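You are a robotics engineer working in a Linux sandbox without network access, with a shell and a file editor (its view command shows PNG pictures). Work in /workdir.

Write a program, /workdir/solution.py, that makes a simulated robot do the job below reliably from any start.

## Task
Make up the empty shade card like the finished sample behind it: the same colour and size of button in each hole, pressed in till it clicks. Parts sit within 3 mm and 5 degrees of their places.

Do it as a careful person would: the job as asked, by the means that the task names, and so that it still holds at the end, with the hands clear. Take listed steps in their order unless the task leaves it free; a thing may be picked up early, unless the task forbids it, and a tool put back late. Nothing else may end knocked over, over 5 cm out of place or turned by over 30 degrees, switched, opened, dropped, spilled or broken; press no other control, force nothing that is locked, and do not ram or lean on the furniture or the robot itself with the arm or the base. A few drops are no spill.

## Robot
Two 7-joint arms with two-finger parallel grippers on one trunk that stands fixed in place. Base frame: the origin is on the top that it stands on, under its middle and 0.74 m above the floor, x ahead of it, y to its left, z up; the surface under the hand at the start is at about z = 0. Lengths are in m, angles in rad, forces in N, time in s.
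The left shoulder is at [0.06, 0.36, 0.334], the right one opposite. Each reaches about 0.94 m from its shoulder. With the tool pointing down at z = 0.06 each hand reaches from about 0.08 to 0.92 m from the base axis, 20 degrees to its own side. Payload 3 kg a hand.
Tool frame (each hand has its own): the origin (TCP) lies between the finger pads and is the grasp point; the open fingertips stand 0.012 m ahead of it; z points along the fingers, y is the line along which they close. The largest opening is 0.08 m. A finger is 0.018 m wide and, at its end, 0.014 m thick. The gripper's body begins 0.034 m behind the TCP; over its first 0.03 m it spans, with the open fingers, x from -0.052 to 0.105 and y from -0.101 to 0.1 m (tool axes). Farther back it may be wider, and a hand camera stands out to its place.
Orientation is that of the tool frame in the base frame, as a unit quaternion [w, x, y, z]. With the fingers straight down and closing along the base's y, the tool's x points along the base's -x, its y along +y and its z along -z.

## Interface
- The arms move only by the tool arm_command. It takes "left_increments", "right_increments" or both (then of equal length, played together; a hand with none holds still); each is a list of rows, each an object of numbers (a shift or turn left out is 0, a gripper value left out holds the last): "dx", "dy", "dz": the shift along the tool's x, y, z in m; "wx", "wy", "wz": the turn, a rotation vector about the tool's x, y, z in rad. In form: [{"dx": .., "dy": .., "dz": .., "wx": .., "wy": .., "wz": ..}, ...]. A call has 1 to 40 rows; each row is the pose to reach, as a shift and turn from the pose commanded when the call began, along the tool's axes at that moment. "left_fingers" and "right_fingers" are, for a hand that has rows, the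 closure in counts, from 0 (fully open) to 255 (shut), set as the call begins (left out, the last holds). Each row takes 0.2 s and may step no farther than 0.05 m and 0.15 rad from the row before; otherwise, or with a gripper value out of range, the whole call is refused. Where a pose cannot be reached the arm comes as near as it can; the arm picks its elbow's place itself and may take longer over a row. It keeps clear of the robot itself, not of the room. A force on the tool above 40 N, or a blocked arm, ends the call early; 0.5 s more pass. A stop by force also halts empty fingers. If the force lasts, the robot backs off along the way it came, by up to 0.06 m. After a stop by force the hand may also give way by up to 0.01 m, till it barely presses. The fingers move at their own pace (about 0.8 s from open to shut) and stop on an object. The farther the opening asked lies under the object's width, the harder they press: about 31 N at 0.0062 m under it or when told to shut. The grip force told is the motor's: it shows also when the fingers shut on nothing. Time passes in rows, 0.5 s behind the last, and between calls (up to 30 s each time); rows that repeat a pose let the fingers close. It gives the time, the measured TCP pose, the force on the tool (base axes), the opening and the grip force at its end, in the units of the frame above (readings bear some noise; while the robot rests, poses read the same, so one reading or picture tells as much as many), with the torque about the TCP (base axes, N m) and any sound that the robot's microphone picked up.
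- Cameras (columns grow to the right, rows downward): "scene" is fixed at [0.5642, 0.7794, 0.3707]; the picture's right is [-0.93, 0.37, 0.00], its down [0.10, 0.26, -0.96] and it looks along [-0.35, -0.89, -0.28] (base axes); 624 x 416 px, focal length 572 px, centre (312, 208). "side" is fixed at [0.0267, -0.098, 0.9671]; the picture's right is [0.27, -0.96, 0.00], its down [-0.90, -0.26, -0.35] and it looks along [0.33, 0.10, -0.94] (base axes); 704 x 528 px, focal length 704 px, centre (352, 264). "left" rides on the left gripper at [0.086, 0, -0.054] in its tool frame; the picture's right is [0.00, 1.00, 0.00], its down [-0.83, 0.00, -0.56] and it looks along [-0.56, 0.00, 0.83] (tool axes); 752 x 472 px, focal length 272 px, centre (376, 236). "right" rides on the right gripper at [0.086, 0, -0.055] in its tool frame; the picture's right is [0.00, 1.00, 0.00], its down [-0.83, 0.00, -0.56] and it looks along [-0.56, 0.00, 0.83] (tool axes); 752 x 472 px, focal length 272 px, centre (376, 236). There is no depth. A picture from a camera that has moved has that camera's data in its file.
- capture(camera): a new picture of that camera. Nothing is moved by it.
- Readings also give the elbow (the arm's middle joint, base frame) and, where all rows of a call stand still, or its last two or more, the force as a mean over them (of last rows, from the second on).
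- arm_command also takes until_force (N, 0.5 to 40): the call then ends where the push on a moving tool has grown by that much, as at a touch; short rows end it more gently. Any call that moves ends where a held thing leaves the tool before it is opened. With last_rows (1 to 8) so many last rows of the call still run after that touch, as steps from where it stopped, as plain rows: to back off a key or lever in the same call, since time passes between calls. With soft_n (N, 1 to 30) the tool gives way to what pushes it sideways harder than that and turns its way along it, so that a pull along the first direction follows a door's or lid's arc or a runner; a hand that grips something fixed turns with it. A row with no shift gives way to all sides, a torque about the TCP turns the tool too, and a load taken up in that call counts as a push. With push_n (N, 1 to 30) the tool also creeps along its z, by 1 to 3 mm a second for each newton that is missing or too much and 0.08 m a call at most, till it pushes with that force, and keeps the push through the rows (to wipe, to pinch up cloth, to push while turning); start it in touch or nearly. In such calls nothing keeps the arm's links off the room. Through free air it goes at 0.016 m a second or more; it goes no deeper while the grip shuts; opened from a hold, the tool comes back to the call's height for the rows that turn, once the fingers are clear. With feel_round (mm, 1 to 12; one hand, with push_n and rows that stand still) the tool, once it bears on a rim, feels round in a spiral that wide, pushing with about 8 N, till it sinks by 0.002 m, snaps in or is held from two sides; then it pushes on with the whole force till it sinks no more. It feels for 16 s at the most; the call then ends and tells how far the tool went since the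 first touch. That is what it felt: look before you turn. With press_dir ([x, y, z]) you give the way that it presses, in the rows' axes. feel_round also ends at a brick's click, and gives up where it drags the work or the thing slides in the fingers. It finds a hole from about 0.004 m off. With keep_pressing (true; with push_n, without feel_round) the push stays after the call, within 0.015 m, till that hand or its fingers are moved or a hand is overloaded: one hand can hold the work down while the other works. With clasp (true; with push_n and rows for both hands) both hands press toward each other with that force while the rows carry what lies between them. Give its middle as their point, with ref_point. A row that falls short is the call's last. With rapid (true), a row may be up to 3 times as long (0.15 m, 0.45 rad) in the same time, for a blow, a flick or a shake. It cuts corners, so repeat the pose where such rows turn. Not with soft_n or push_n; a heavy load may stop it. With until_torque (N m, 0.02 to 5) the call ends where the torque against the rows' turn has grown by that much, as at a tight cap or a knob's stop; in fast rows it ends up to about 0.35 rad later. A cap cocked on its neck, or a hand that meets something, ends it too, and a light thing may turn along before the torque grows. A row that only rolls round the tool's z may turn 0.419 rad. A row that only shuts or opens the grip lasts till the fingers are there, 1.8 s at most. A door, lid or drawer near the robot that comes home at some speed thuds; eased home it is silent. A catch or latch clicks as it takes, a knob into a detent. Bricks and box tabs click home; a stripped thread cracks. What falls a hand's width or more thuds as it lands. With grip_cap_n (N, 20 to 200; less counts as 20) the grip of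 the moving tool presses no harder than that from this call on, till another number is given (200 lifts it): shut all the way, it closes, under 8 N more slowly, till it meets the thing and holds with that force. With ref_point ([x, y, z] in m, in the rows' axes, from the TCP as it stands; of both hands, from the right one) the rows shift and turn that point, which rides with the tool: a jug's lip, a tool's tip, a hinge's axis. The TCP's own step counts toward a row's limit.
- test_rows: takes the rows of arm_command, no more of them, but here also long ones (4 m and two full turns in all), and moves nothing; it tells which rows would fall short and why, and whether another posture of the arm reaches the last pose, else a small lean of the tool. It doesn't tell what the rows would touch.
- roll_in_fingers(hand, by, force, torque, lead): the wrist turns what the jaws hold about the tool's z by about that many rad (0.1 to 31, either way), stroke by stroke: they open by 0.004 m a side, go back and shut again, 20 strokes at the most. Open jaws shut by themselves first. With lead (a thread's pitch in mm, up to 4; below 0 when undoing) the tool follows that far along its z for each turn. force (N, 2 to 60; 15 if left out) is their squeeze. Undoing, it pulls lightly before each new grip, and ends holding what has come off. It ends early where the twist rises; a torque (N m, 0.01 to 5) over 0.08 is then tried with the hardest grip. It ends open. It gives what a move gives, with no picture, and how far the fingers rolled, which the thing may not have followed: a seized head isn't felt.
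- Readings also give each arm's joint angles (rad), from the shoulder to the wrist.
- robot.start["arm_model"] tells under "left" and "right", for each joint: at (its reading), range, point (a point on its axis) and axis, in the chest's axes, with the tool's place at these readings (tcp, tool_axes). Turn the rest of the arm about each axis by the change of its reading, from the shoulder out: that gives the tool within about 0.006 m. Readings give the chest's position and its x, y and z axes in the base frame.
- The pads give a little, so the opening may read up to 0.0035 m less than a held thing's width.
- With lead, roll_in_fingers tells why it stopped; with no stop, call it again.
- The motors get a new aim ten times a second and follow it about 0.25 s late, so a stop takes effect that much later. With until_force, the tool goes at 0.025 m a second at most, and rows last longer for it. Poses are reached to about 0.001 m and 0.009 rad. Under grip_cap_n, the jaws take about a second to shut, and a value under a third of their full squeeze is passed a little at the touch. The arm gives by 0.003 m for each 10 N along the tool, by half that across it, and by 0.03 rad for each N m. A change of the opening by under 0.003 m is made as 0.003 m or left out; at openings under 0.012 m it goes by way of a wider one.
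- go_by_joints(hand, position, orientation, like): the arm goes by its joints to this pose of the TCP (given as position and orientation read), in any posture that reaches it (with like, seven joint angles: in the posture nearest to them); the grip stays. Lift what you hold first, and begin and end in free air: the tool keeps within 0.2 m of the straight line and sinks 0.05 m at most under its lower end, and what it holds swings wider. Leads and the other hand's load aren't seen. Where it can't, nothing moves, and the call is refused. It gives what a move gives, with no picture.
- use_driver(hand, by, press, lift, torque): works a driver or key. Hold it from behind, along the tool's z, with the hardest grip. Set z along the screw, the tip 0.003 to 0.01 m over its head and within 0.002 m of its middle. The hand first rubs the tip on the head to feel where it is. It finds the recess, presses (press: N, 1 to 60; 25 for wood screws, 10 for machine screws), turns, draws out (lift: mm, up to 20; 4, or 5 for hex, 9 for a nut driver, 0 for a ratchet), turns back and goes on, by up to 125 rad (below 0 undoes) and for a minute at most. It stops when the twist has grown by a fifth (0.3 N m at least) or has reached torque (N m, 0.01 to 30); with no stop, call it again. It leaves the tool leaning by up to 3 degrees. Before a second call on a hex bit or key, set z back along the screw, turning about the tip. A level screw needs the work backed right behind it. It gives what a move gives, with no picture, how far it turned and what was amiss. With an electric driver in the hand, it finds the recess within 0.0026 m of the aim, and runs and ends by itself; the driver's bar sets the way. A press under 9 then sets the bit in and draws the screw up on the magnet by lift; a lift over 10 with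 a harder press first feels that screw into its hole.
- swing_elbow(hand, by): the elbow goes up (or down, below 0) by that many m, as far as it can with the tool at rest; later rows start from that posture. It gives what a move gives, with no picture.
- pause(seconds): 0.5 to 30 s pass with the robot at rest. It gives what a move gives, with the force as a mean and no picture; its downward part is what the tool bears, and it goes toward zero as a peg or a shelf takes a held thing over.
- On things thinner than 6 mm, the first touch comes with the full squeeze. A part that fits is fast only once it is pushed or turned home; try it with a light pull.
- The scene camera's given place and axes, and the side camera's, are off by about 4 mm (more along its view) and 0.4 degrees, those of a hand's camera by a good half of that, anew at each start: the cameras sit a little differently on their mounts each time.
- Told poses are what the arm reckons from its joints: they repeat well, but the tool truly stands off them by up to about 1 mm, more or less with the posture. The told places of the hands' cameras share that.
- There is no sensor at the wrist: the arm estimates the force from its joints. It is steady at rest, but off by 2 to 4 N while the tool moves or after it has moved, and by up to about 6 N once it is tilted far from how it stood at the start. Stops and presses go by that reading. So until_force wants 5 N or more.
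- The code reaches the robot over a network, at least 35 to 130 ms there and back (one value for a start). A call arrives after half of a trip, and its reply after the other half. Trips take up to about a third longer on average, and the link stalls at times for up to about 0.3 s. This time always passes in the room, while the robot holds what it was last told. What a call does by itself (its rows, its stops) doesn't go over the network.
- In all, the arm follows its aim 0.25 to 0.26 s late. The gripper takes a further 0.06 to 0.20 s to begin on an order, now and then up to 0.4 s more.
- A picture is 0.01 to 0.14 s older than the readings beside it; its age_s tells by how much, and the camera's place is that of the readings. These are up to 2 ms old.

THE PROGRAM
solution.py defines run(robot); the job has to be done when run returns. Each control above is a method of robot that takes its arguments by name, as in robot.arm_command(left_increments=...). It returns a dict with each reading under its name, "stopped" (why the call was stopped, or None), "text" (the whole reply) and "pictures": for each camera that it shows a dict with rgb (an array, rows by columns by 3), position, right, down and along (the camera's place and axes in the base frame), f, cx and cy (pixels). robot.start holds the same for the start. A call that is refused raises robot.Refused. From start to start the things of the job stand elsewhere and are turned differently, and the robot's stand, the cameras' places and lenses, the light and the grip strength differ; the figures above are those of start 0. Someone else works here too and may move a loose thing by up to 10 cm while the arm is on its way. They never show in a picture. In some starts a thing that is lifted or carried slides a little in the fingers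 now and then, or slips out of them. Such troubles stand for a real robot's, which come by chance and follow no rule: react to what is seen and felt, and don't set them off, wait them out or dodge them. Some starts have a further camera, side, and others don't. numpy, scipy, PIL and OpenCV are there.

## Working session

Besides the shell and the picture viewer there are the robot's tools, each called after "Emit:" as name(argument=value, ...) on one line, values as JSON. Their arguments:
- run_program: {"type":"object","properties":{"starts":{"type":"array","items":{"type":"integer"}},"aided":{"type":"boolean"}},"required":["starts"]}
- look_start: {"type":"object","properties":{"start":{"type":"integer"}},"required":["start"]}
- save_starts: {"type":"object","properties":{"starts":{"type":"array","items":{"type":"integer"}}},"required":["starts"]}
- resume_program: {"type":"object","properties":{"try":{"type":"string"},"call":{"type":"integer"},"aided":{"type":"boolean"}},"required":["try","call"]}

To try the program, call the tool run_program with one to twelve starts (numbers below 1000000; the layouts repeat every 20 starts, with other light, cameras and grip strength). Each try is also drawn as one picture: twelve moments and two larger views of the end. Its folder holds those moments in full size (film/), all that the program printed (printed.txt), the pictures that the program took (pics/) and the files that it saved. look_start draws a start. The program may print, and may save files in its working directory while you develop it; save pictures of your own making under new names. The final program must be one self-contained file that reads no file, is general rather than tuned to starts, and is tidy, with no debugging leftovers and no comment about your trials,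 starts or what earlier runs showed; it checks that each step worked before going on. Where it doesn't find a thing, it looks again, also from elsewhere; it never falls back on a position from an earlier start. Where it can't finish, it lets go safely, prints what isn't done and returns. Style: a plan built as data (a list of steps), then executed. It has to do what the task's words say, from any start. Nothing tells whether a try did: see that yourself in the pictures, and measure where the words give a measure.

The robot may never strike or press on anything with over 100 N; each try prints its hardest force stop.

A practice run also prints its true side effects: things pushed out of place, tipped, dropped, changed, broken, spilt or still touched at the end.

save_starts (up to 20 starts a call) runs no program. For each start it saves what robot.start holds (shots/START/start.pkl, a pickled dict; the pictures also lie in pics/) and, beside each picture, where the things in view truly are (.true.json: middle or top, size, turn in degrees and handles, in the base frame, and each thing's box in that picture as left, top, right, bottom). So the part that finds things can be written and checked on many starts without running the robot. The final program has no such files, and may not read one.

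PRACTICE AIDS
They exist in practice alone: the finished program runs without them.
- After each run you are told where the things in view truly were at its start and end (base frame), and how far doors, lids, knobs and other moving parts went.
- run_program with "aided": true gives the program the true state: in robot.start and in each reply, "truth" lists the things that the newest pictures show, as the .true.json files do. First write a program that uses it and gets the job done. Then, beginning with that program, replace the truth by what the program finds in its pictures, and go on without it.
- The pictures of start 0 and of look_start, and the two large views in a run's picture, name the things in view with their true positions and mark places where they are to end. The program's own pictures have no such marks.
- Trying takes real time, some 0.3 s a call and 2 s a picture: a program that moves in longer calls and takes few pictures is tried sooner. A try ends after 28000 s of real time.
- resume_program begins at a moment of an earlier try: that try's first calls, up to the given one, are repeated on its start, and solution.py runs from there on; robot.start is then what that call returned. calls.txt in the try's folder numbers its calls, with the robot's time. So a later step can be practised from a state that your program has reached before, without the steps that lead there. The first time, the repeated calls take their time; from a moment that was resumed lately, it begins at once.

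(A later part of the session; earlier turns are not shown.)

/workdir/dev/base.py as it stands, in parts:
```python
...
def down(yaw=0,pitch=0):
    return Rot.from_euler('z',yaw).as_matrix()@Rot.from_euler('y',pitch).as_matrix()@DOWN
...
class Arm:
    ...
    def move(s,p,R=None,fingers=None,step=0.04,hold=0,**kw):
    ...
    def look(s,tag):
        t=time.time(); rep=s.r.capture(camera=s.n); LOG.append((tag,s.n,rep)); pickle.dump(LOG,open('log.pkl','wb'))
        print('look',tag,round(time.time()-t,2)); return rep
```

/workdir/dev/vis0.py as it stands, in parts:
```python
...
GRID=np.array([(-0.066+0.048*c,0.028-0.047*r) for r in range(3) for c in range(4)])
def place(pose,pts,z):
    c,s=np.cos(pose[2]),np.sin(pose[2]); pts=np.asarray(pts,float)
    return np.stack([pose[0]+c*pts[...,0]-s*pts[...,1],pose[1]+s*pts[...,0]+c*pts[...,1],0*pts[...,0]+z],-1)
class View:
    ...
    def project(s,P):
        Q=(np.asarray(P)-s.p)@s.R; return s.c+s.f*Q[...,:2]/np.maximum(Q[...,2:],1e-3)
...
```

View /workdir/runs/003_start0/film.png

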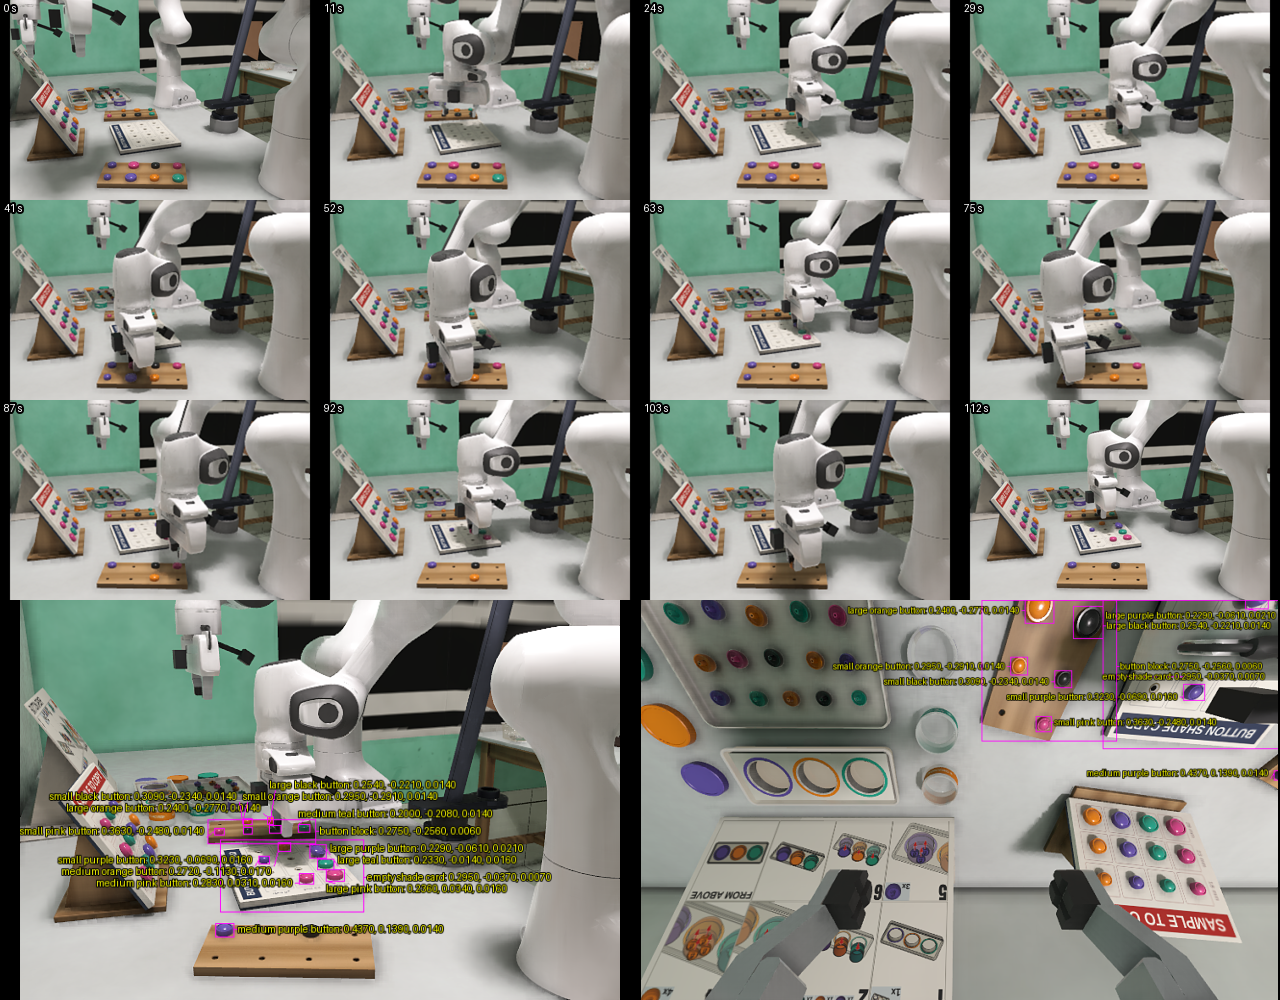

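```bash
cd /workdir; cat > dev/g3.py <<'E'
import json,glob,numpy as np
for s in range(20):
    th={}
    for f in glob.glob(f'shots/{s}/pics/*.true.json'):
        for t in json.load(open(f))['things']: th[(t['name'],tuple(t['centre']))]=t
    B=np.array([t['centre'][:2] for t in th.values() if t['name'].endswith('button')])
    dr=np.linalg.norm(B-[.06,-.36],axis=1); dl=np.linalg.norm(B-[.06,.36],axis=1)
    print(s,len(B),'R',np.round(np.sort(dr)[:3],3),B[dr.argmin()],'L',np.round(np.sort(dl)[:2],3),B[dl.argmin()],'range',B.min(0),B.max(0))
E
python3 dev/g3.py
cat dev/base.py dev/vis0.py > solution.py; cat >> solution.py <<'E'
def test(A,poses):
    rows=[]
    for p,R in poses:
        d=A.cR.T@(np.array(p)-A.cp); w=Rot.from_matrix(A.cR.T@R).as_rotvec()
        rows.append(dict(zip(['dx','dy','dz','wx','wy','wz'],map(float,np.r_[d,w]))))
    t=time.time(); rep=A.r.test_rows(**{A.n+'_increments':rows}); return {k:v for k,v in rep.items() if k!='truth'},round(time.time()-t,2)
def run(robot):
    L=Arm(robot,'left'); R=Arm(robot,'right')
    R.move([0.38,-0.36,0.28],down(0,0))
    L.move([0.38,0.3,0.28],down(0,0))
    print(test(R,[([0.186,-0.264,0.08],down(0)),([0.186,-0.264,0.026],down(0))]))
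    print(test(R,[([0.386,-0.264,0.08],down(0))]))
    for b in [(0.186,-0.264),(0.2,-0.208),(0.24,-0.277),(0.295,-0.291)]:
      for A in (R,):
        for yaw in (-1.5,-0.75,0,0.75,1.5,2.2):
            r,t=test(A,[([*b,0.08],down(yaw)),([*b,0.026],down(yaw))]); print(A.n,b,yaw,r['text'],t)
    R.move([0.38,-0.55,0.35],down(0,0))
    for b in [(0.186,-0.264),(0.2,-0.208)]:
        for yaw in (-2.6,-2.2,-1.5,-0.75,0,0.75):
            r,t=test(L,[([*b,0.08],down(yaw)),([*b,0.026],down(yaw))]); print(L.n,b,yaw,r['text'],t)
E
```

```text
0 12 R [0.158 0.198 0.207] [ 0.186 -0.264] L [0.265 0.271] [0.305 0.259] range [ 0.186 -0.291] [0.46  0.259]
1 13 R [0.218 0.257 0.264] [ 0.238 -0.234] L [0.225 0.259] [0.255 0.248] range [ 0.238 -0.239] [0.424 0.252]
2 12 R [0.193 0.222 0.244] [ 0.242 -0.297] L [0.233 0.24 ] [0.271 0.262] range [ 0.242 -0.305] [0.423 0.262]
3 13 R [0.289 0.312 0.341] [ 0.341 -0.294] L [0.222 0.262] [0.214 0.2  ] range [ 0.206 -0.304] [0.513 0.2  ]
4 13 R [0.272 0.293 0.325] [ 0.317 -0.271] L [0.243 0.265] [0.223 0.18 ] range [ 0.223 -0.271] [0.482 0.248]
5 12 R [0.22  0.237 0.277] [ 0.273 -0.303] L [0.225 0.241] [0.143 0.151] range [ 0.143 -0.303] [0.434 0.183]
6 12 R [0.138 0.175 0.188] [ 0.166 -0.271] L [0.272 0.296] [0.295 0.223] range [ 0.157 -0.271] [0.46  0.223]
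7 12 R [0.127 0.167 0.177] [ 0.167 -0.291] L [0.305 0.325] [0.327 0.212] range [ 0.167 -0.292] [0.49  0.212]
8 12 R [0.187 0.213 0.24 ] [ 0.222 -0.267] L [0.153 0.197] [0.182 0.267] range [ 0.182 -0.267] [0.376 0.283]
9 12 R [0.148 0.175 0.203] [ 0.139 -0.235] L [0.191 0.23 ] [0.173 0.206] range [ 0.139 -0.258] [0.341 0.206]
10 12 R [0.168 0.204 0.217] [ 0.205 -0.276] L [0.226 0.253] [0.208 0.189] range [ 0.205 -0.279] [0.385 0.239]
11 13 R [0.187 0.223 0.237] [ 0.222 -0.266] L [0.293 0.334] [0.309 0.205] range [ 0.222 -0.267] [0.484 0.227]
12 13 R [0.282 0.299 0.337] [ 0.325 -0.264] L [0.205 0.239] [0.223 0.236] range [ 0.223 -0.264] [0.483 0.296]
13 13 R [0.191 0.223 0.243] [ 0.23  -0.273] L [0.186 0.21 ] [0.145 0.195] range [ 0.145 -0.273] [0.397 0.225]
14 13 R [0.223 0.251 0.274] [ 0.274 -0.299] L [0.183 0.193] [0.119 0.187] range [ 0.119 -0.315] [0.448 0.234]
15 13 R [0.178 0.205 0.232] [ 0.223 -0.288] L [0.279 0.317] [0.257 0.162] range [ 0.218 -0.288] [0.43  0.181]
16 12 R [0.229 0.239 0.286] [ 0.285 -0.316] L [0.229 0.232] [0.157 0.153] range [ 0.157 -0.316] [0.443 0.235]
17 13 R [0.304 0.328 0.357] [ 0.351 -0.273] L [0.245 0.272] [0.258 0.216] range [ 0.244 -0.278] [0.521 0.216]
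18 13 R [0.13  0.16  0.184] [ 0.183 -0.317] L [0.304 0.345] [0.32  0.202] range [ 0.183 -0.319] [0.497 0.242]
19 12 R [0.282 0.305 0.334] [ 0.334 -0.295] L [0.237 0.273] [0.219 0.184] range [ 0.219 -0.307] [0.507 0.205]
```

Emit:
run_program(starts=[0], aided=true)

```text
start 0: the program ran to its end; ended at 8 s after 41 calls; force stops 0; side effects: none; picture: runs/004_start0/film.png
truly, at the start (base frame, m): empty shade card middle [0.296, -0.038, 0.007], turned -94.0 degrees; large teal button middle [0.305, 0.259, 0.014], turned 67.0 degrees; medium orange button middle [0.357, 0.237, 0.014], turned 67.0 degrees; large purple button middle [0.408, 0.215, 0.014], turned 67.0 degrees; small purple button middle [0.46, 0.193, 0.014], turned 67.0 degrees; medium pink button middle [0.283, 0.206, 0.014], turned 67.0 degrees; large pink button middle [0.385, 0.161, 0.014], turned 67.0 degrees; medium purple button middle [0.437, 0.139, 0.014], turned 67.0 degrees; medium teal button middle [0.2, -0.208, 0.014], turned 76.0 degrees; small pink button middle [0.363, -0.248, 0.014], turned 76.0 degrees; small teal button middle [0.186, -0.264, 0.014], turned 76.0 degrees; large orange button middle [0.24, -0.277, 0.014], turned 76.0 degrees; small orange button middle [0.295, -0.291, 0.014], turned 76.0 degrees; finished sample card middle [0.556, -0.082, 0.091], turned -99.0 degrees; orange button pot middle [0.455, -0.39, 0.021], turned -90.0 degrees; button block middle [0.371, 0.199, 0.006], turned -113.0 degrees
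truly, at the end (base frame, m): empty shade card middle [0.296, -0.038, 0.007], turned -94.0 degrees; large teal button middle [0.305, 0.259, 0.014], turned 67.0 degrees; medium orange button middle [0.357, 0.237, 0.014], turned 67.0 degrees; large purple button middle [0.408, 0.215, 0.014], turned 67.0 degrees; small purple button middle [0.46, 0.193, 0.014], turned 67.0 degrees; medium pink button middle [0.283, 0.206, 0.014], turned 67.0 degrees; large pink button middle [0.385, 0.161, 0.014], turned 67.0 degrees; medium purple button middle [0.437, 0.139, 0.014], turned 67.0 degrees; medium teal button middle [0.2, -0.208, 0.014], turned 76.0 degrees; small pink button middle [0.363, -0.248, 0.014], turned 76.0 degrees; small teal button middle [0.186, -0.264, 0.014], turned 76.0 degrees; large orange button middle [0.24, -0.277, 0.014], turned 76.0 degrees; small orange button middle [0.295, -0.291, 0.014], turned 76.0 degrees; medium black button middle [0.334, 0.183, 0.014], turned 67.0 degrees; button block middle [0.371, 0.199, 0.006], turned -113.0 degrees; black coat button middle [0.332, -0.536, 0.011], turned 90.0 degrees
 last pose) 0.32
right (0.295, -0.291) 0.75 right hand would fall short: row 1, 2 (row 1: the arm would meet the robot's body; short by 0.053 m and 0.175 rad; another posture of the arm reaches the last pose) 0.28
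right (0.295, -0.291) 1.5 right hand would fall short: row 1, 2 (row 1: the arm would meet the robot's body; short by 0.052 m and 0.349 rad; another posture of the arm reaches the last pose) 0.42
right (0.295, -0.291) 2.2 right hand would fall short: row 1, 2 (row 1: the arm would meet the robot's body; short by 0.053 m and 0.506 rad; another posture of the arm reaches the last pose) 0.99
move right [ 0.38 -0.55  0.35] err mm [-0.4 -0.2  0.4] rot [0. 0. 0.] F [0.1, -0.2, -0.2] w 0.08 0.2 t 7.0 None [] 1.3 []
left (0.186, -0.264) -2.6 every row is in reach 0.16
left (0.186, -0.264) -2.2 every row is in reach 0.16
left (0.186, -0.264) -1.5 left hand would fall short: row 1, 2 (row 1: the arm would meet the robot's body; short by 0.035 m and 0.087 rad; no clear posture reaches the last pose from here; it does with the tool turned by [-0.401, 0.349, 0.0] rad about the base axes) 0.52
left (0.186, -0.264) -0.75 left hand would fall short: row 1, 2 (row 1: the arm would meet the robot's body; short by 0.057 m and 0.07 rad; no clear posture reaches the last pose from here) 0.51
left (0.186, -0.264) 0 left hand would fall short: row 1, 2 (row 1: the arm would meet the robot's body; short by 0.018 m and 0.0 rad; no clear posture reaches the last pose from here; it does with the tool turned by [-0.524, 0.0, 0.0] rad about the base axes) 0.5
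left (0.186, -0.264) 0.75 left hand would fall short: row 1, 2 (row 1: the arm would meet the robot's body; short by 0.054 m and 0.052 rad; no clear posture reaches the last pose from here) 0.48
left (0.2, -0.208) -2.6 every row is in reach 0.2
left (0.2, -0.208) -2.2 every row is in reach 0.19
left (0.2, -0.208) -1.5 every row is in reach 0.27
left (0.2, -0.208) -0.75 left hand would fall short: row 2 (row 2: the arm would meet the robot's body; short by 0.047 m and 0.0 rad; no clear posture reaches the last pose from here; it does with the tool turned by [-0.192, 0.175, 0.0] rad about the base axes) 0.47
left (0.2, -0.208) 0 every row is in reach 0.19
left (0.2, -0.208) 0.75 left hand would fall short: row 1, 2 (row 1: the arm would meet the robot's body; short by 0.007 m and 0.017 rad; no clear posture reaches the last pose from here; it does with the tool turned by [-0.262, 0.017, 0.0] rad about the base axes) 0.62
```

```bash
cd /workdir; cat $(ls -d runs/* | tail -1)/printed.txt | cut -c1-700 | head -32
```

```text
move right [ 0.38 -0.36  0.28] err mm [-0.3  0.1 -0.2] rot [ 0.    -0.004  0.   ] F [-0.9, -0.8, -0.4] w 0.08 0.0 t 2.1 None [] 1.48 []
move left [0.38 0.3  0.28] err mm [-0.8 -0.8 -0.4] rot [-0.004 -0.004 -0.002] F [0.5, 1.2, -0.7] w 0.08 0.0 t 3.9 None [] 1.34 []
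({'stopped': None, 'text': "right hand would fall short: row 1, 2 (row 1: the arm would meet the robot's body; short by 0.184 m and 0.0 rad; no clear posture reaches the last pose from here; it does with the tool turned by [0.0, 0.524, 0.0] rad about the base axes)", 'right hand would fall short': "row 1, 2 (row 1: the arm would meet the robot's body; short by 0.184 m and 0.0 rad; no clear posture reaches the last pose from here; it does with the tool turned by [0.0, 0.524, 0.0] rad about the base axes)", 'pictures': {}}, 0.45)
({'stopped': None, 'text': 'every row is in reach', 'every row is in reach': '', 'pictures': {}}, 0.16)
right (0.186, -0.264) -1.5 right hand would fall short: row 1, 2 (row 1: the arm would meet the robot's body; short by 0.184 m and 0.942 rad; no clear posture reaches the last pose from here; it does with the tool turned by [-0.401, 0.349, 0.0] rad about the base axes) 0.54
right (0.186, -0.264) -0.75 right hand would fall short: row 1, 2 (row 1: the arm would meet the robot's body; short by 0.184 m and 0.454 rad; no clear posture reaches the last pose from here) 0.47
right (0.186, -0.264) 0 right hand would fall short: row 1, 2 (row 1: the arm would meet the robot's body; short by 0.184 m and 0.0 rad; no clear posture reaches the last pose from here; it does with the tool turned by [0.0, 0.524, 0.0] rad about the base axes) 0.45
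right (0.186, -0.264) 0.75 right hand would fall short: row 1, 2 (row 1: the arm would meet the robot's body; short by 0.189 m and 0.471 rad; no clear posture reaches the last pose from here) 0.45
right (0.186, -0.264) 1.5 right hand would fall short: row 1, 2 (row 1: the arm would meet the robot's body; short by 0.188 m and 0.96 rad; no clear posture reaches the last pose from here; it does with the tool turned by [-0.524, 0.035, 0.0] rad about the base axes) 0.51
right (0.186, -0.264) 2.2 right hand would fall short: row 1, 2 (row 1: the arm would meet the robot's body; short by 0.188 m and 1.414 rad; no clear posture reaches the last pose from here) 0.63
right (0.2, -0.208) -1.5 right hand would fall short: row 1, 2 (row 1: the arm would meet the robot's body; short by 0.176 m and 0.855 rad; another posture of the arm reaches the last pose) 0.48
right (0.2, -0.208) -0.75 right hand would fall short: row 1, 2 (row 1: the arm would meet the robot's body; short by 0.177 m and 0.419 rad; another posture of the arm reaches the last pose) 0.44
right (0.2, -0.208) 0 right hand would fall short: row 1, 2 (row 1: the arm would meet the robot's body; short by 0.177 m and 0.0 rad; another posture of the arm reaches the last pose) 0.44
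right (0.2, -0.208) 0.75 right hand would fall short: row 1, 2 (row 1: the arm would meet the robot's body; short by 0.188 m and 0.471 rad; no clear posture reaches the last pose from here; it does with the tool turned by [-0.262, 0.017, 0.0] rad about the base axes) 0.46
right (0.2, -0.208) 1.5 right hand would fall short: row 1, 2 (row 1: the arm would meet the robot's body; short by 0.188 m and 0.908 rad; another posture of the arm reaches the last pose) 0.48
right (0.2, -0.208) 2.2 right hand would fall short: row 1, 2 (row 1: the arm would meet the robot's body; short by 0.177 m and 1.257 rad; another posture of the arm reaches the last pose) 0.61
right (0.24, -0.277) -1.5 right hand would fall short: row 1, 2 (row 1: the arm would meet the robot's body; short by 0.135 m and 0.785 rad; no clear posture reaches the last pose from here; it does with the tool turned by [-0.017, 0.262, 0.0] rad about the base axes) 0.5
right (0.24, -0.277) -0.75 right hand would fall short: row 1, 2 (row 1: the arm would meet the robot's body; short by 0.136 m and 0.384 rad; no clear posture reaches the last pose from here; it does with the tool turned by [-0.017, 0.262, 0.0] rad about the base axes) 0.44
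right (0.24, -0.277) 0 right hand would fall short: row 1, 2 (row 1: the arm would meet the robot's body; short by 0.136 m and 0.0 rad; no clear posture reaches the last pose from here; it does with the tool turned by [-0.262, 0.0, 0.0] rad about the base axes) 0.41
right (0.24, -0.277) 0.75 right hand would fall short: row 1, 2 (row 1: the arm would meet the robot's body; short by 0.145 m and 0.419 rad; no clear posture reaches the last pose from here; it does with the tool turned by [-0.175, 0.192, 0.0] rad about the base axes) 0.42
right (0.24, -0.277) 1.5 right hand would fall short: row 1, 2 (row 1: the arm would meet the robot's body; short by 0.145 m and 0.838 rad; another posture of the arm reaches the last pose) 0.5
right (0.24, -0.277) 2.2 right hand would fall short: row 1, 2 (row 1: the arm would meet the robot's body; short by 0.135 m and 1.152 rad; no clear posture reaches the last pose from here; it does with the tool turned by [-0.262, 0.035, 0.0] rad about the base axes) 0.42
right (0.295, -0.291) -1.5 right hand would fall short: row 1, 2 (row 1: the arm would meet the robot's body; short by 0.052 m and 0.349 rad; another posture of the arm reaches the last pose) 0.34
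right (0.295, -0.291) -0.75 right hand would fall short: row 1, 2 (row 1: the arm would meet the robot's body; short by 0.053 m and 0.175 rad; another posture of the arm reaches the last pose) 0.33
right (0.295, -0.291) 0 right hand would fall short: row 1, 2 (row 1: the arm would meet the robot's body; short by 0.053 m and 0.0 rad; another posture of the arm reaches the last pose) 0.32
right (0.295, -0.291) 0.75 right hand would fall short: row 1, 2 (row 1: the arm would meet the robot's body; short by 0.053 m and 0.175 rad; another posture of the arm reaches the last pose) 0.28
right (0.295, -0.291) 1.5 right hand would fall short: row 1, 2 (row 1: the arm would meet the robot's body; short by 0.052 m and 0.349 rad; another posture of the arm reaches the last pose) 0.42
right (0.295, -0.291) 2.2 right hand would fall short: row 1, 2 (row 1: the arm would meet the robot's body; short by 0.053 m and 0.506 rad; another posture of the arm reaches the last pose) 0.99
move right [ 0.38 -0.55  0.35] err mm [-0.4 -0.2  0.4] rot [0. 0. 0.] F [0.1, -0.2, -0.2] w 0.08 0.2 t 7.0 None [] 1.3 []
left (0.186, -0.264) -2.6 every row is in reach 0.16
left (0.186, -0.264) -2.2 every row is in reach 0.16
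left (0.186, -0.264) -1.5 left hand would fall short: row 1, 2 (row 1: the arm would meet the robot's body; short by 0.035 m and 0.087 rad; no clear posture reaches the last pose from here; it does with the tool turned by [-0.401, 0.349, 0.0] rad about the base axes) 0.52
```

```bash
cd /workdir; cat >> dev/base.py <<'E'
def test(A,poses):
    rows=[]
    for p,R in poses:
        d=A.cR.T@(np.array(p)-A.cp); w=Rot.from_matrix(A.cR.T@R).as_rotvec()
        rows.append(dict(zip(['dx','dy','dz','wx','wy','wz'],map(float,np.r_[d,w]))))
    return A.r.test_rows(**{A.n+'_increments':rows})['text']
E
cat dev/base.py > solution.py; cat >> solution.py <<'E'
import re
def probe(A,pts,sg):
    for b in pts:
        for pit in (0,-0.22):
            o=[]
            for yaw in (3.0,2.75,2.5,2.25,2.0,1.75,1.5):
                y=yaw*sg
                t=test(A,[([b[0]+0.08,b[1]-sg*0.06,0.075],down(y,pit)),([*b,0.065],down(y,pit)),([*b,0.026],down(y,pit))])
                m=re.search(r'short by ([0-9.]+)',t)
                o.append('  ok ' if 'every' in t else ('b' if 'body' in t else 'a' if 'other' in t.split(';')[0] else '?')+m.group(1)[1:].ljust(4))
                if o[-1][0]=='?': print(t)
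            print('   ',b,pit,' '.join(o))
def run(robot):
    L=Arm(robot,'left'); R=Arm(robot,'right')
    def st(A): print(A.rep[A.n+'_joint angles'],A.rep[A.n+'_elbow'])
    L.move([0.38,0.3,0.28],down(0,0))
    R.move([0.42,-0.40,0.36],down(0,0)); st(R)
    print('mast',test(L,[([0.3,0.1,0.3],down(0)),([-0.03,0.0,0.3],down(0))]))
    print('mast',test(L,[([0.3,0.0,0.05],down(0)),([0.1,0.0,0.05],down(0))]))
    L.move([0.35,0.0,0.15],down(-1,0)); st(L)
    L.move([0.33,-0.12,0.08],down(-2.3,0)); st(L)
    P=[(0.167,-0.291),(0.183,-0.317),(0.166,-0.271),(0.139,-0.235),(0.285,-0.316),(0.35,-0.29)]
    probe(L,P,-1)
    R.move([0.33,-0.6,0.40],down(-0.6,0)); st(R)
    probe(L,P,-1)
    R.move([0.42,-0.4,0.55],down(0,0)); st(R)
    R.move([0.38,-0.2,0.6],down(0.5,0)); st(R)
    probe(L,P,-1)
    R.move([0.42,-0.40,0.55],down(0,0));
    L.move([0.38,0.1,0.25],down(-1,0));
    L.move([0.42,0.40,0.45],down(0,0)); st(L)
    R.move([0.35,-0.1,0.2],down(1,0)); st(R)
    R.move([0.33,0.1,0.08],down(2.3,0)); st(R)
    probe(R,[(0.182,0.267),(0.119,0.187),(0.145,0.195),(0.143,0.151),(0.167,0.291),(0.35,0.29)],1)
E
```

```text
(no output)
```

Emit:
run_program(starts=[7], aided=true)

```text
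start 7: the program ran to its end; ended at 46 s after 350 calls; force stops 0; side effects: none; picture: runs/005_start7/film.png
truly, at the start (base frame, m): empty shade card middle [0.297, -0.054, 0.007], turned -85.0 degrees; large teal button middle [0.327, 0.212, 0.014], turned 76.0 degrees; medium orange button middle [0.381, 0.198, 0.014], turned 76.0 degrees; large purple button middle [0.436, 0.184, 0.014], turned 76.0 degrees; small purple button middle [0.49, 0.17, 0.014], turned 76.0 degrees; medium pink button middle [0.313, 0.156, 0.014], turned 76.0 degrees; large pink button middle [0.421, 0.128, 0.014], turned 76.0 degrees; medium purple button middle [0.475, 0.114, 0.014], turned 76.0 degrees; medium teal button middle [0.168, -0.233, 0.014], turned 90.0 degrees; small pink button middle [0.336, -0.234, 0.014], turned 90.0 degrees; small teal button middle [0.167, -0.291, 0.014], turned 90.0 degrees; large orange button middle [0.223, -0.292, 0.014], turned 90.0 degrees; small orange button middle [0.279, -0.292, 0.014], turned 90.0 degrees; finished sample card middle [0.553, -0.086, 0.091], turned -90.0 degrees; orange button pot middle [0.455, -0.39, 0.021], turned -90.0 degrees; teal button pot middle [0.37, -0.39, 0.021], turned -90.0 degrees
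truly, at the end (base frame, m): empty shade card middle [0.297, -0.054, 0.007], turned -85.0 degrees; large teal button middle [0.327, 0.212, 0.014], turned 76.0 degrees; medium orange button middle [0.381, 0.198, 0.014], turned 76.0 degrees; large purple button middle [0.436, 0.184, 0.014], turned 76.0 degrees; small purple button middle [0.49, 0.17, 0.014], turned 76.0 degrees; medium pink button middle [0.313, 0.156, 0.014], turned 76.0 degrees; large pink button middle [0.421, 0.128, 0.014], turned 76.0 degrees; medium purple button middle [0.475, 0.114, 0.014], turned 76.0 degrees; medium teal button middle [0.168, -0.233, 0.014], turned 90.0 degrees; small pink button middle [0.336, -0.234, 0.014], turned 90.0 degrees; small teal button middle [0.167, -0.291, 0.014], turned 90.0 degrees; large orange button middle [0.223, -0.292, 0.014], turned 90.0 degrees; small orange button middle [0.279, -0.292, 0.014], turned 90.0 degrees; medium black button middle [0.367, 0.142, 0.014], turned 76.0 degrees; button block middle [0.401, 0.163, 0.006], turned -104.0 degrees; finished sample card middle [0.553, -0.086, 0.091], turned -90.0 degrees
.152] [-0.038, -0.359, 0.646]
    (0.167, -0.291) 0 b.032 b.032 b.031 b.032 b.029 b.045 b.067
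    (0.167, -0.291) -0.22 b.022 b.021 b.02  b.022 b.021 b.032 b.057
    (0.183, -0.317) 0 b.029 b.028 b.029 b.028 b.036 b.059 b.073
    (0.183, -0.317) -0.22 b.018 b.015 b.018 b.018 b.027 b.049 b.067
    (0.166, -0.271) 0 b.02  b.021 b.02  b.021 b.021 b.021 b.049
    (0.166, -0.271) -0.22 b.01  b.011 b.008 b.01  b.011 b.008 b.036
    (0.139, -0.235) 0 b.029 b.008 b.013 b.011 b.011 b.013 b.007
    (0.139, -0.235) -0.22 b.015   ok  b.022   ok    ok  b.023   ok 
    (0.285, -0.316) 0   ok    ok    ok    ok    ok    ok    ok 
    (0.285, -0.316) -0.22   ok    ok    ok    ok    ok    ok    ok 
    (0.35, -0.29) 0   ok    ok    ok    ok    ok    ok    ok 
    (0.35, -0.29) -0.22   ok    ok    ok    ok    ok    ok    ok 
move right [ 0.42 -0.4   0.55] err mm [-0.7 -0.4 -0.4] rot [ 0.006 -0.004  0.   ] F [-0.5, 0.6, 0.0] w 0.0799 0.1 t 30.4 None [] 1.7 []
move left [0.38 0.1  0.25] err mm [0.3 0.5 0.1] rot [-0.0018  0.001   0.0011] F [0.5, -1.1, 0.1] w 0.0799 0.0 t 33.0 None [] 2.54 []
move left [0.42 0.4  0.45] err mm [-0.4  1.   0.1] rot [-0.002  0.004  0.002] F [0.9, -0.6, -0.1] w 0.0799 0.0 t 35.8 None [] 2.2 []
[-0.131, -0.625, 0.012, 2.358, 0.009, 1.41, -0.119] [-0.057, 0.344, 0.6388]
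move right [ 0.35 -0.1   0.2 ] err mm [-0.1  0.  -0.1] rot [ 0.      0.     -0.0011] F [0.1, 0.5, 0.7] w 0.0799 0.0 t 38.9 None [] 2.5 []
[0.419, -0.265, 0.332, 2.735, 0.138, 0.663, -0.37] [0.042, -0.3391, 0.6592]
move right [0.33 0.1  0.08] err mm [ 0.7  0.2 -0.4] rot [-0.0028  0.0035  0.0011] F [-1.2, -0.6, 1.1] w 0.0799 0.0 t 41.5 None [] 2.69 []
[0.585, 0.447, 0.422, 2.257, -0.37, 0.506, -1.002] [0.2119, -0.2191, 0.587]
    (0.182, 0.267) 0 b.004 b.006 b.036 b.006 b.004 b.01  b.035
    (0.182, 0.267) -0.22   ok    ok    ok    ok    ok    ok  b.025
    (0.119, 0.187) 0 b.014   ok    ok    ok    ok    ok    ok 
    (0.119, 0.187) -0.22 b.006   ok    ok    ok    ok    ok    ok 
    (0.145, 0.195) 0 b.021   ok    ok    ok    ok    ok    ok 
    (0.145, 0.195) -0.22   ok    ok    ok    ok    ok    ok    ok 
    (0.143, 0.151) 0   ok    ok    ok    ok    ok    ok    ok 
    (0.143, 0.151) -0.22   ok    ok    ok    ok    ok    ok    ok 
    (0.167, 0.291) 0 b.031 b.031 b.029 b.032 b.028 b.043 b.066
    (0.167, 0.291) -0.22 b.021 b.02  b.018 b.021 b.02  b.032 b.056
    (0.35, 0.29) 0   ok    ok    ok    ok    ok    ok    ok 
    (0.35, 0.29) -0.22   ok    ok    ok    ok    ok    ok    ok
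```

```bash
cd /workdir; cat $(ls -d runs/* | tail -1)/printed.txt | cut -c1-200 | head -40
```

```text
move left [0.38 0.3  0.28] err mm [-0.2  0.  -0.9] rot [ 0.    -0.004  0.   ] F [1.2, -0.2, 0.3] w 0.0799 0.0 t 2.2 None [] 1.7 []
move right [ 0.42 -0.4   0.36] err mm [-0.9  0.2 -0.4] rot [ 0.002 -0.004  0.002] F [-0.2, 1.5, 0.9] w 0.0799 0.0 t 3.8 None [] 1.32 []
[-0.024, -0.611, -0.077, 2.581, -0.045, 1.168, -0.072] [-0.054, -0.364, 0.6398]
mast left hand would fall short: row 2 (row 2: the arm would meet the robot's body; short by 0.095 m and 0.0 rad; no clear posture reaches the last pose from here; it does with the tool turned by [-0.
mast left hand would fall short: row 2 (row 2: the arm would meet the robot's body; short by 0.025 m and 0.0 rad; no clear posture reaches the last pose from here; it does with the tool turned by [0.0
move left [0.35 0.   0.15] err mm [-0.9 -0.   0.5] rot [ 0.0018 -0.001   0.0011] F [-0.9, -0.3, 2.0] w 0.0799 0.1 t 6.2 None [] 1.94 []
[0.555, 0.075, 0.335, 2.527, -0.051, 0.546, -0.068] [0.132, 0.2839, 0.6431]
move left [ 0.33 -0.12  0.08] err mm [-0.3  0.4 -0.6] rot [ 0.0045 -0.0002 -0.0056] F [0.4, 0.0, 0.8] w 0.0799 0.1 t 8.8 None [] 2.79 []
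[0.579, 0.489, 0.452, 2.196, -0.415, 0.543, -0.96] [0.2191, 0.2131, 0.578]
    (0.167, -0.291) 0 b.032 b.032 b.031 b.032 b.029 b.045 b.067
    (0.167, -0.291) -0.22 b.022 b.021 b.02  b.022 b.021 b.032 b.057
    (0.183, -0.317) 0 b.029 b.028 b.029 a.028 a.036 b.059 b.073
    (0.183, -0.317) -0.22 b.018 b.015 b.018 b.018 b.027 b.049 b.067
    (0.166, -0.271) 0 b.02  b.021 b.02  b.021 b.021 b.021 b.049
    (0.166, -0.271) -0.22 b.01  b.011 b.008 b.01  b.011 b.008 b.036
    (0.139, -0.235) 0 b.029 a.013 a.013 a.013 a.013 a.013 a.011
    (0.139, -0.235) -0.22 b.015   ok  b.022   ok    ok  b.023   ok 
    (0.285, -0.316) 0   ok    ok    ok    ok    ok    ok    ok 
    (0.285, -0.316) -0.22   ok    ok    ok    ok    ok    ok    ok 
    (0.35, -0.29) 0   ok    ok    ok    ok    ok    ok    ok 
    (0.35, -0.29) -0.22   ok    ok    ok    ok    ok    ok    ok 
move right [ 0.33 -0.6   0.4 ] err mm [-1.2  0.1 -0.1] rot [-0.0025 -0.0013 -0.003 ] F [0.5, 0.3, 0.2] w 0.0799 0.1 t 15.4 None [] 1.4 []
[-0.368, -0.663, -0.295, 2.489, -0.188, 1.295, 0.051] [-0.072, -0.3351, 0.632]
    (0.167, -0.291) 0 a.032 a.032 a.031 a.032 a.029 b.045 b.067
    (0.167, -0.291) -0.22 b.022 b.021 b.02  b.022 b.021 b.032 b.057
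    (0.183, -0.317) 0 a.04  a.043 a.045 b.033 a.054 b.059 b.073
    (0.183, -0.317) -0.22 a.021 a.015 b.018 b.018 b.027 b.049 b.067
    (0.166, -0.271) 0 a.024 a.024 a.024 a.025 a.025 a.025 b.049
    (0.166, -0.271) -0.22 b.01  b.011 b.008 b.01  b.011 b.008 b.036
    (0.139, -0.235) 0 a.033 a.033 a.033 a.033 a.033 a.033 a.033
    (0.139, -0.235) -0.22 b.015   ok  b.022   ok    ok  b.023   ok 
    (0.285, -0.316) 0   ok    ok    ok    ok    ok    ok    ok 
    (0.285, -0.316) -0.22   ok    ok    ok    ok    ok    ok    ok 
    (0.35, -0.29) 0   ok    ok    ok    ok    ok    ok    ok 
    (0.35, -0.29) -0.22   ok    ok    ok    ok    ok    ok    ok 
move right [ 0.42 -0.4   0.55] err mm [ 0.   0.1 -0.1] rot [0.002 0.    0.004] F [0.1, -0.8, 1.1] w 0.0799 0.0 t 22.1 None [] 1.6 []
[-0.061, -0.574, -0.033, 2.065, -0.017, 1.651, -0.094] [-0.0418, -0.356, 0.6439]
move right [ 0.38 -0.2   0.6 ] err mm [-0.1  0.2  0. ] rot [ 0.0015 -0.0058 -0.0008] F [2.5, -0.6, 0.2] w 0.0799 0.1 t 24.0 None [] 2.04 []
[0.159, -0.552, 0.194, 1.901, 0.103, 1.778, -0.152] [-0.038, -0.359, 0.646]
    (0.167, -0.291) 0 b.032 b.032 b.031 b.032 b.029 b.045 b.067
```

```bash
cd /workdir
cat dev/base.py > solution.py; cat >> solution.py <<'E'
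def run(robot):
    L=Arm(robot,'left'); R=Arm(robot,'right')
    R.move([0.42,-0.38,0.56],down(0,0))
    L.move([0.38,0.1,0.3],down(-0.5,0))
    c=np.array([0.2515,-0.263])
    def show():
        r=robot.capture(camera='scene'); print([(t['name'],t['centre'],t['yaw']) for t in r['truth'] if t['centre'][1]<-0.15])
    L.move([0.3,-0.2,0.1],down(-1.57,0),fingers=0.07)
    L.move([*c,0.06],down(-1.57,0)); L.look('a'); show()
    L.move([*c,0.027],step=0.01)
    print(L.move([*c,0.027],hold=4,push_n=10)['text'])
    L.cp=L.p.copy()
    print(L.move(L.cp+[0.04,0.015,0],step=0.004,push_n=10)['text'])
    L.look('b')
    L.move(L.cp+[0,0,0.04]); L.look('c'); show()
E
cat > dev/g4.py <<'E'
import pickle
exec(open('dev/vis0.py').read())
L=pickle.load(open('runs/002_start0/log.pkl','rb'))
m=np.array([-.57,.16,2.85,4.35,1.64,4.81])*1e-3
v=View([r['pictures'][n] for t,n,r in L if t=='sample'][0],m)
v2=View([r['pictures'][n] for t,n,r in L if t=='sample2'][0],m)
obs=[]
for V in (v,v2):
    h=cv2.cvtColor(V.rgb,cv2.COLOR_RGB2HSV_FULL); mk=((h[...,1]>90)&(h[...,2]>50)).astype('u1')
    cs,_=cv2.findContours(mk,cv2.RETR_EXTERNAL,cv2.CHAIN_APPROX_NONE); o=[]
    for c in cs:
        if 200<cv2.contourArea(c)<1500:
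            M=cv2.moments(cv2.convexHull(c)); p=np.array([M['m10'],M['m01']])/M['m00']
            if 220<p[0]<460 and p[1]>220: o.append(p)
    obs.append(np.array(o)); print(len(o))
def pts(x):
    a=x[3]; g=GRID; hh=0.0045
    v_=g[:,1]*np.cos(a)-hh*np.sin(a); z=x[4]+g[:,1]*np.sin(a)+hh*np.cos(a)
    return place(x[:3],np.c_[g[:,0],v_],z)
def res(x):
    o=[]
    for V,ob in zip((v,v2),obs):
        px=V.project(pts(x)); d=ob[:,None]-px[None]; o.append(d[np.arange(len(ob)),np.linalg.norm(d,axis=2).argmin(1)].ravel())
    return np.concatenate(o)
r=least_squares(res,[0.55,-0.082,np.radians(-99),1.0,0.1],loss='soft_l1',x_scale=0.01); print(r.x,np.degrees(r.x[2:4]),np.round(r.fun,1))
E
python3 dev/g4.py
```

```text
11
11
[ 0.54453877 -0.08023208 -1.72266526  1.05261459  0.10090773] [-98.70144908  60.31037365] [-0.1  0.2 -0.3  0.3 -0.1  0.3 -0.1  0.2 -0.2  0.1 -0.1  0.3 -0.1  0.
 -0.3  0.1 -0.2  0.1 -0.2  0.3 -0.1  0.3  0.1 -0.1  0.2  0.   0.   0.
  0.2 -0.1  0.3 -0.3 -0.2 -0.2  0.1 -0.5  0.3 -0.1  0.2 -0.2 -0.1 -0.2
  0.2 -0.2]
```

Emit:
run_program(starts=[7], aided=true)

```text
start 7: the program ran to its end; ended at 15 s after 13 calls; force stops 0; side effects: none; picture: runs/006_start7/film.png
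truly, at the start (base frame, m): empty shade card middle [0.297, -0.054, 0.007], turned -85.0 degrees; large teal button middle [0.327, 0.212, 0.014], turned 76.0 degrees; medium orange button middle [0.381, 0.198, 0.014], turned 76.0 degrees; large purple button middle [0.436, 0.184, 0.014], turned 76.0 degrees; small purple button middle [0.49, 0.17, 0.014], turned 76.0 degrees; medium pink button middle [0.313, 0.156, 0.014], turned 76.0 degrees; large pink button middle [0.421, 0.128, 0.014], turned 76.0 degrees; medium purple button middle [0.475, 0.114, 0.014], turned 76.0 degrees; medium teal button middle [0.168, -0.233, 0.014], turned 90.0 degrees; small pink button middle [0.336, -0.234, 0.014], turned 90.0 degrees; small teal button middle [0.167, -0.291, 0.014], turned 90.0 degrees; large orange button middle [0.223, -0.292, 0.014], turned 90.0 degrees; small orange button middle [0.279, -0.292, 0.014], turned 90.0 degrees; finished sample card middle [0.553, -0.086, 0.091], turned -90.0 degrees; orange button pot middle [0.455, -0.39, 0.021], turned -90.0 degrees; teal button pot middle [0.37, -0.39, 0.021], turned -90.0 degrees
truly, at the end (base frame, m): empty shade card middle [0.297, -0.054, 0.007], turned -85.0 degrees; large teal button middle [0.327, 0.212, 0.014], turned 76.0 degrees; medium orange button middle [0.381, 0.198, 0.014], turned 76.0 degrees; large purple button middle [0.436, 0.184, 0.014], turned 76.0 degrees; small purple button middle [0.49, 0.17, 0.014], turned 76.0 degrees; medium pink button middle [0.313, 0.156, 0.014], turned 76.0 degrees; large pink button middle [0.421, 0.128, 0.014], turned 76.0 degrees; medium purple button middle [0.475, 0.114, 0.014], turned 76.0 degrees; medium teal button middle [0.191, -0.224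, 0.014], turned 90.0 degrees; small pink button middle [0.359, -0.225, 0.014], turned 90.0 degrees; small teal button middle [0.19, -0.282, 0.014], turned 90.0 degrees; large orange button middle [0.246, -0.283, 0.014], turned 90.0 degrees; small orange button middle [0.302, -0.283, 0.014], turned 90.0 degrees; small black button middle [0.303, -0.225, 0.014], turned 90.0 degrees; button block middle [0.274, -0.254, 0.006], turned -90.0 degrees; large black button middle [0.247, -0.224, 0.014], turned 90.0 degrees
006] F [0.2, 2.4, 9.4] w 0.0699 0.1 t 11.1 None [] 5.06 []
t: 11.1
left_position: [0.2516, -0.2633, 0.0239]
left_orientation: [0.0, 0.707, 0.708, 0.0]
left_contact_force: [0.2, 2.4, 9.4]
left_mean force: [0.71, 2.57, 8.32]
left_ft_torque: [-0.03, -0.23, 0.09]
left_width: 0.0699
left_gripper_force: 0.1
left_joint angles: [0.925, 0.826, 0.368, 1.752, -0.452, 0.649, -0.019]
left_elbow: [0.2081, 0.1148, 0.492]
right_position: [0.4194, -0.3795, 0.5601]
right_orientation: [0.0, -0.001, 1.0, 0.0]
right_contact_force: [1.3, 0.1, -0.1]
right_mean force: [1.48, 0.16, -0.05]
right_ft_torque: [-0.22, -0.08, 0.22]
right_width: 0.0799
right_gripper_force: 0.0
right_joint angles: [0.016, -0.572, -0.047, 2.037, -0.026, 1.676, -0.028]
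right_elbow: [-0.042, -0.366, 0.6441]
left joints allow a turn about the tool's z of: [3.84, -2.618]
chest position: [-0.0, 0.0001, 0.3338]
chest axes: [[1.0, 0.0, 0.0001], [0.0, 1.0, -0.0001], [-0.0001, 0.0001, 1.0]]
move left [ 0.2916 -0.2483  0.0239] err mm [-0.3 -1.5  0.2] rot [-0.0014  0.0014  0.0006] F [-0.8, -3.2, 9.0] w 0.0701 0.8 t 13.9 None [] 18.97 []
t: 13.9
left_position: [0.2913, -0.2498, 0.0241]
left_orientation: [0.0, 0.707, 0.708, -0.001]
left_contact_force: [-0.8, -3.2, 9.0]
left_ft_torque: [0.12, 0.34, 0.11]
left_width: 0.0701
left_gripper_force: 0.8
left_joint angles: [0.864, 0.824, 0.365, 1.754, -0.449, 0.646, -0.086]
left_elbow: [0.222, 0.1249, 0.4922]
right_position: [0.4195, -0.3794, 0.5601]
right_orientation: [0.0, -0.001, 1.0, 0.0]
right_contact_force: [1.4, 0.1, 0.1]
right_ft_torque: [-0.27, -0.07, 0.24]
right_width: 0.0799
right_gripper_force: 0.1
right_joint angles: [0.016, -0.572, -0.047, 2.037, -0.026, 1.676, -0.028]
right_elbow: [-0.042, -0.366, 0.6441]
left joints allow a turn about the tool's z of: [3.84, -2.793]
chest position: [-0.0, 0.0001, 0.3338]
chest axes: [[1.0, 0.0, 0.0001], [0.0, 1.0, -0.0001], [-0.0001, 0.0001, 1.0]]
look b 1.57
move left [ 0.2916 -0.2483  0.0639] err mm [ 0.1  1.1 -5. ] rot [0.     0.     0.0006] F [0.5, -0.7, -0.1] w 0.07 0.0 t 14.9 None [] 2.75 []
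look c 1.03
[('medium teal button', [0.191, -0.224, 0.014], 90.0), ('small pink button', [0.359, -0.225, 0.014], 90.0), ('small teal button', [0.19, -0.282, 0.014], 90.0), ('large orange button', [0.246, -0.283, 0.014], 90.0), ('small orange button', [0.302, -0.283, 0.014], 90.0), ('small black button', [0.303, -0.225, 0.014], 90.0), ('button block', [0.274, -0.254, 0.006], -90.0), ('large black button', [0.247, -0.224, 0.014], 90.0)]
```

```bash
cd /workdir
cat > dev/g5.py <<'E'
import pickle,json,numpy as np,cv2,collections
S=collections.defaultdict(list)
def wb(rgb):
    f=rgb.astype('f4'); px=f[::4,::4].reshape(-1,3); lo=px.min(1)
    px=px[(lo>=np.percentile(lo,60))&(px.max(1)<253)]
    w=np.median(px/px.mean(1,keepdims=True),0); return f/w,w
for s in range(20):
    d=pickle.load(open(f'shots/{s}/start.pkl','rb'))
    for cam in('left','right','side'):
        f,w=wb(d['pictures'][cam]['rgb']); h=cv2.cvtColor(f/255,cv2.COLOR_RGB2HSV)
        if cam=='left': print(s,np.round(w,2),np.percentile(f.mean(2),[10,50,95]).round(),end=' | ')
        for t in json.load(open(f'shots/{s}/pics/000_{cam}.true.json'))['things']:
            l,tp,r,b=t['box']; 
            if t['name'].endswith('button') or t['name']=='button block':
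                dx,dy=(r-l)//4,(b-tp)//4; p=h[tp+dy:b-dy+1,l+dx:r-dx+1].reshape(-1,3)
                if len(p): S[t['name'].split()[1],cam=='side'].append(np.median(p,0))
print()
for k,v in sorted(S.items()): print(k,len(v),*[np.round(np.percentile(np.array(v)[:,i],[0,10,50,90,100]),2) for i in range(3)])
E
python3 dev/g5.py
```

```text
0 [1.03 1.   0.98] [ 79. 173. 219.] | Traceback (most recent call last):
  File "/workdir/dev/g5.py", line 13, in <module>
    l,tp,r,b=t['box'];
             ~^^^^^^^
KeyError: 'box'
```

```bash
cd /workdir; sed -i "s/l,tp,r,b=t\['box'\]; /l,tp,r,b=t.get('box',(9,9,0,0))/" dev/g5.py; python3 dev/g5.py
```

```text
0 [1.03 1.   0.98] [ 79. 173. 219.] | 1 [0.99 1.   1.01] [ 77. 176. 220.] | 2 [1.   1.01 1.  ] [ 82. 161. 208.] | 3 [1.01 1.01 0.99] [ 85. 158. 216.] | 4 [0.99 1.   1.01] [ 76. 142. 200.] | 5 [0.99 1.01 1.  ] [ 89. 155. 198.] | 6 [0.94 1.01 1.05] [ 89. 164. 201.] | 7 [0.98 1.   1.02] [ 86. 152. 198.] | 8 [0.93 1.01 1.06] [ 74. 165. 211.] | 9 [1.01 1.   0.99] [ 99. 174. 230.] | 10 [1.   1.01 0.99] [ 83. 153. 199.] | 11 [1. 1. 1.] [ 79. 162. 211.] | 12 [0.97 1.   1.03] [ 62. 143. 199.] | 13 [1.05 1.   0.96] [ 84. 179. 227.] | 14 [0.99 1.01 1.  ] [ 84. 155. 209.] | 15 [1.   1.   0.99] [ 82. 149. 201.] | 16 [0.99 1.02 0.99] [ 78. 151. 193.] | 17 [1.01 1.   0.98] [ 85. 156. 203.] | 18 [1.01 1.01 0.98] [ 88. 156. 206.] | 19 [1.02 1.01 0.97] [ 80. 158. 201.] | 
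('black', False) 5 [ 24.35  81.29 231.59 263.4  267.24] [0.04 0.04 0.04 0.15 0.21] [0.16 0.16 0.17 0.35 0.46]
('black', True) 10 [ 27.93  30.09  40.52  94.04 125.51] [0.04 0.04 0.08 0.21 0.23] [0.12 0.13 0.16 0.17 0.18]
('block', False) 7 [27.52 27.69 28.57 31.6  34.57] [0.31 0.32 0.37 0.43 0.45] [0.25 0.28 0.6  0.66 0.71]
('block', True) 4 [29.83 29.93 30.21 31.32 31.79] [0.4  0.42 0.46 0.48 0.48] [0.32 0.36 0.51 0.65 0.69]
('orange', False) 6 [22.19 25.45 28.88 29.35 29.4 ] [0.51 0.67 0.83 0.85 0.85] [0.69 0.72 0.8  0.82 0.83]
('orange', True) 60 [25.98 26.61 28.3  29.67 30.85] [0.68 0.77 0.81 0.85 0.86] [0.39 0.58 0.76 0.91 0.97]
('pink', False) 20 [331.62 331.92 332.53 335.17 339.61] [0.47 0.57 0.64 0.65 0.66] [0.44 0.67 0.71 0.78 0.84]
('pink', True) 60 [332.13 332.65 333.88 336.04 337.34] [0.55 0.59 0.63 0.64 0.65] [0.4  0.5  0.67 0.84 0.88]
('purple', False) 16 [250.96 253.01 253.97 255.64 279.37] [0.1  0.26 0.48 0.5  0.5 ] [0.17 0.27 0.57 0.67 0.7 ]
('purple', True) 60 [250.92 252.55 253.97 255.4  260.37] [0.37 0.4  0.43 0.48 0.5 ] [0.25 0.31 0.43 0.6  0.72]
('teal', True) 59 [151.07 163.88 166.37 167.39 168.36] [0.45 0.58 0.65 0.71 0.73] [0.23 0.39 0.53 0.62 0.68]
```

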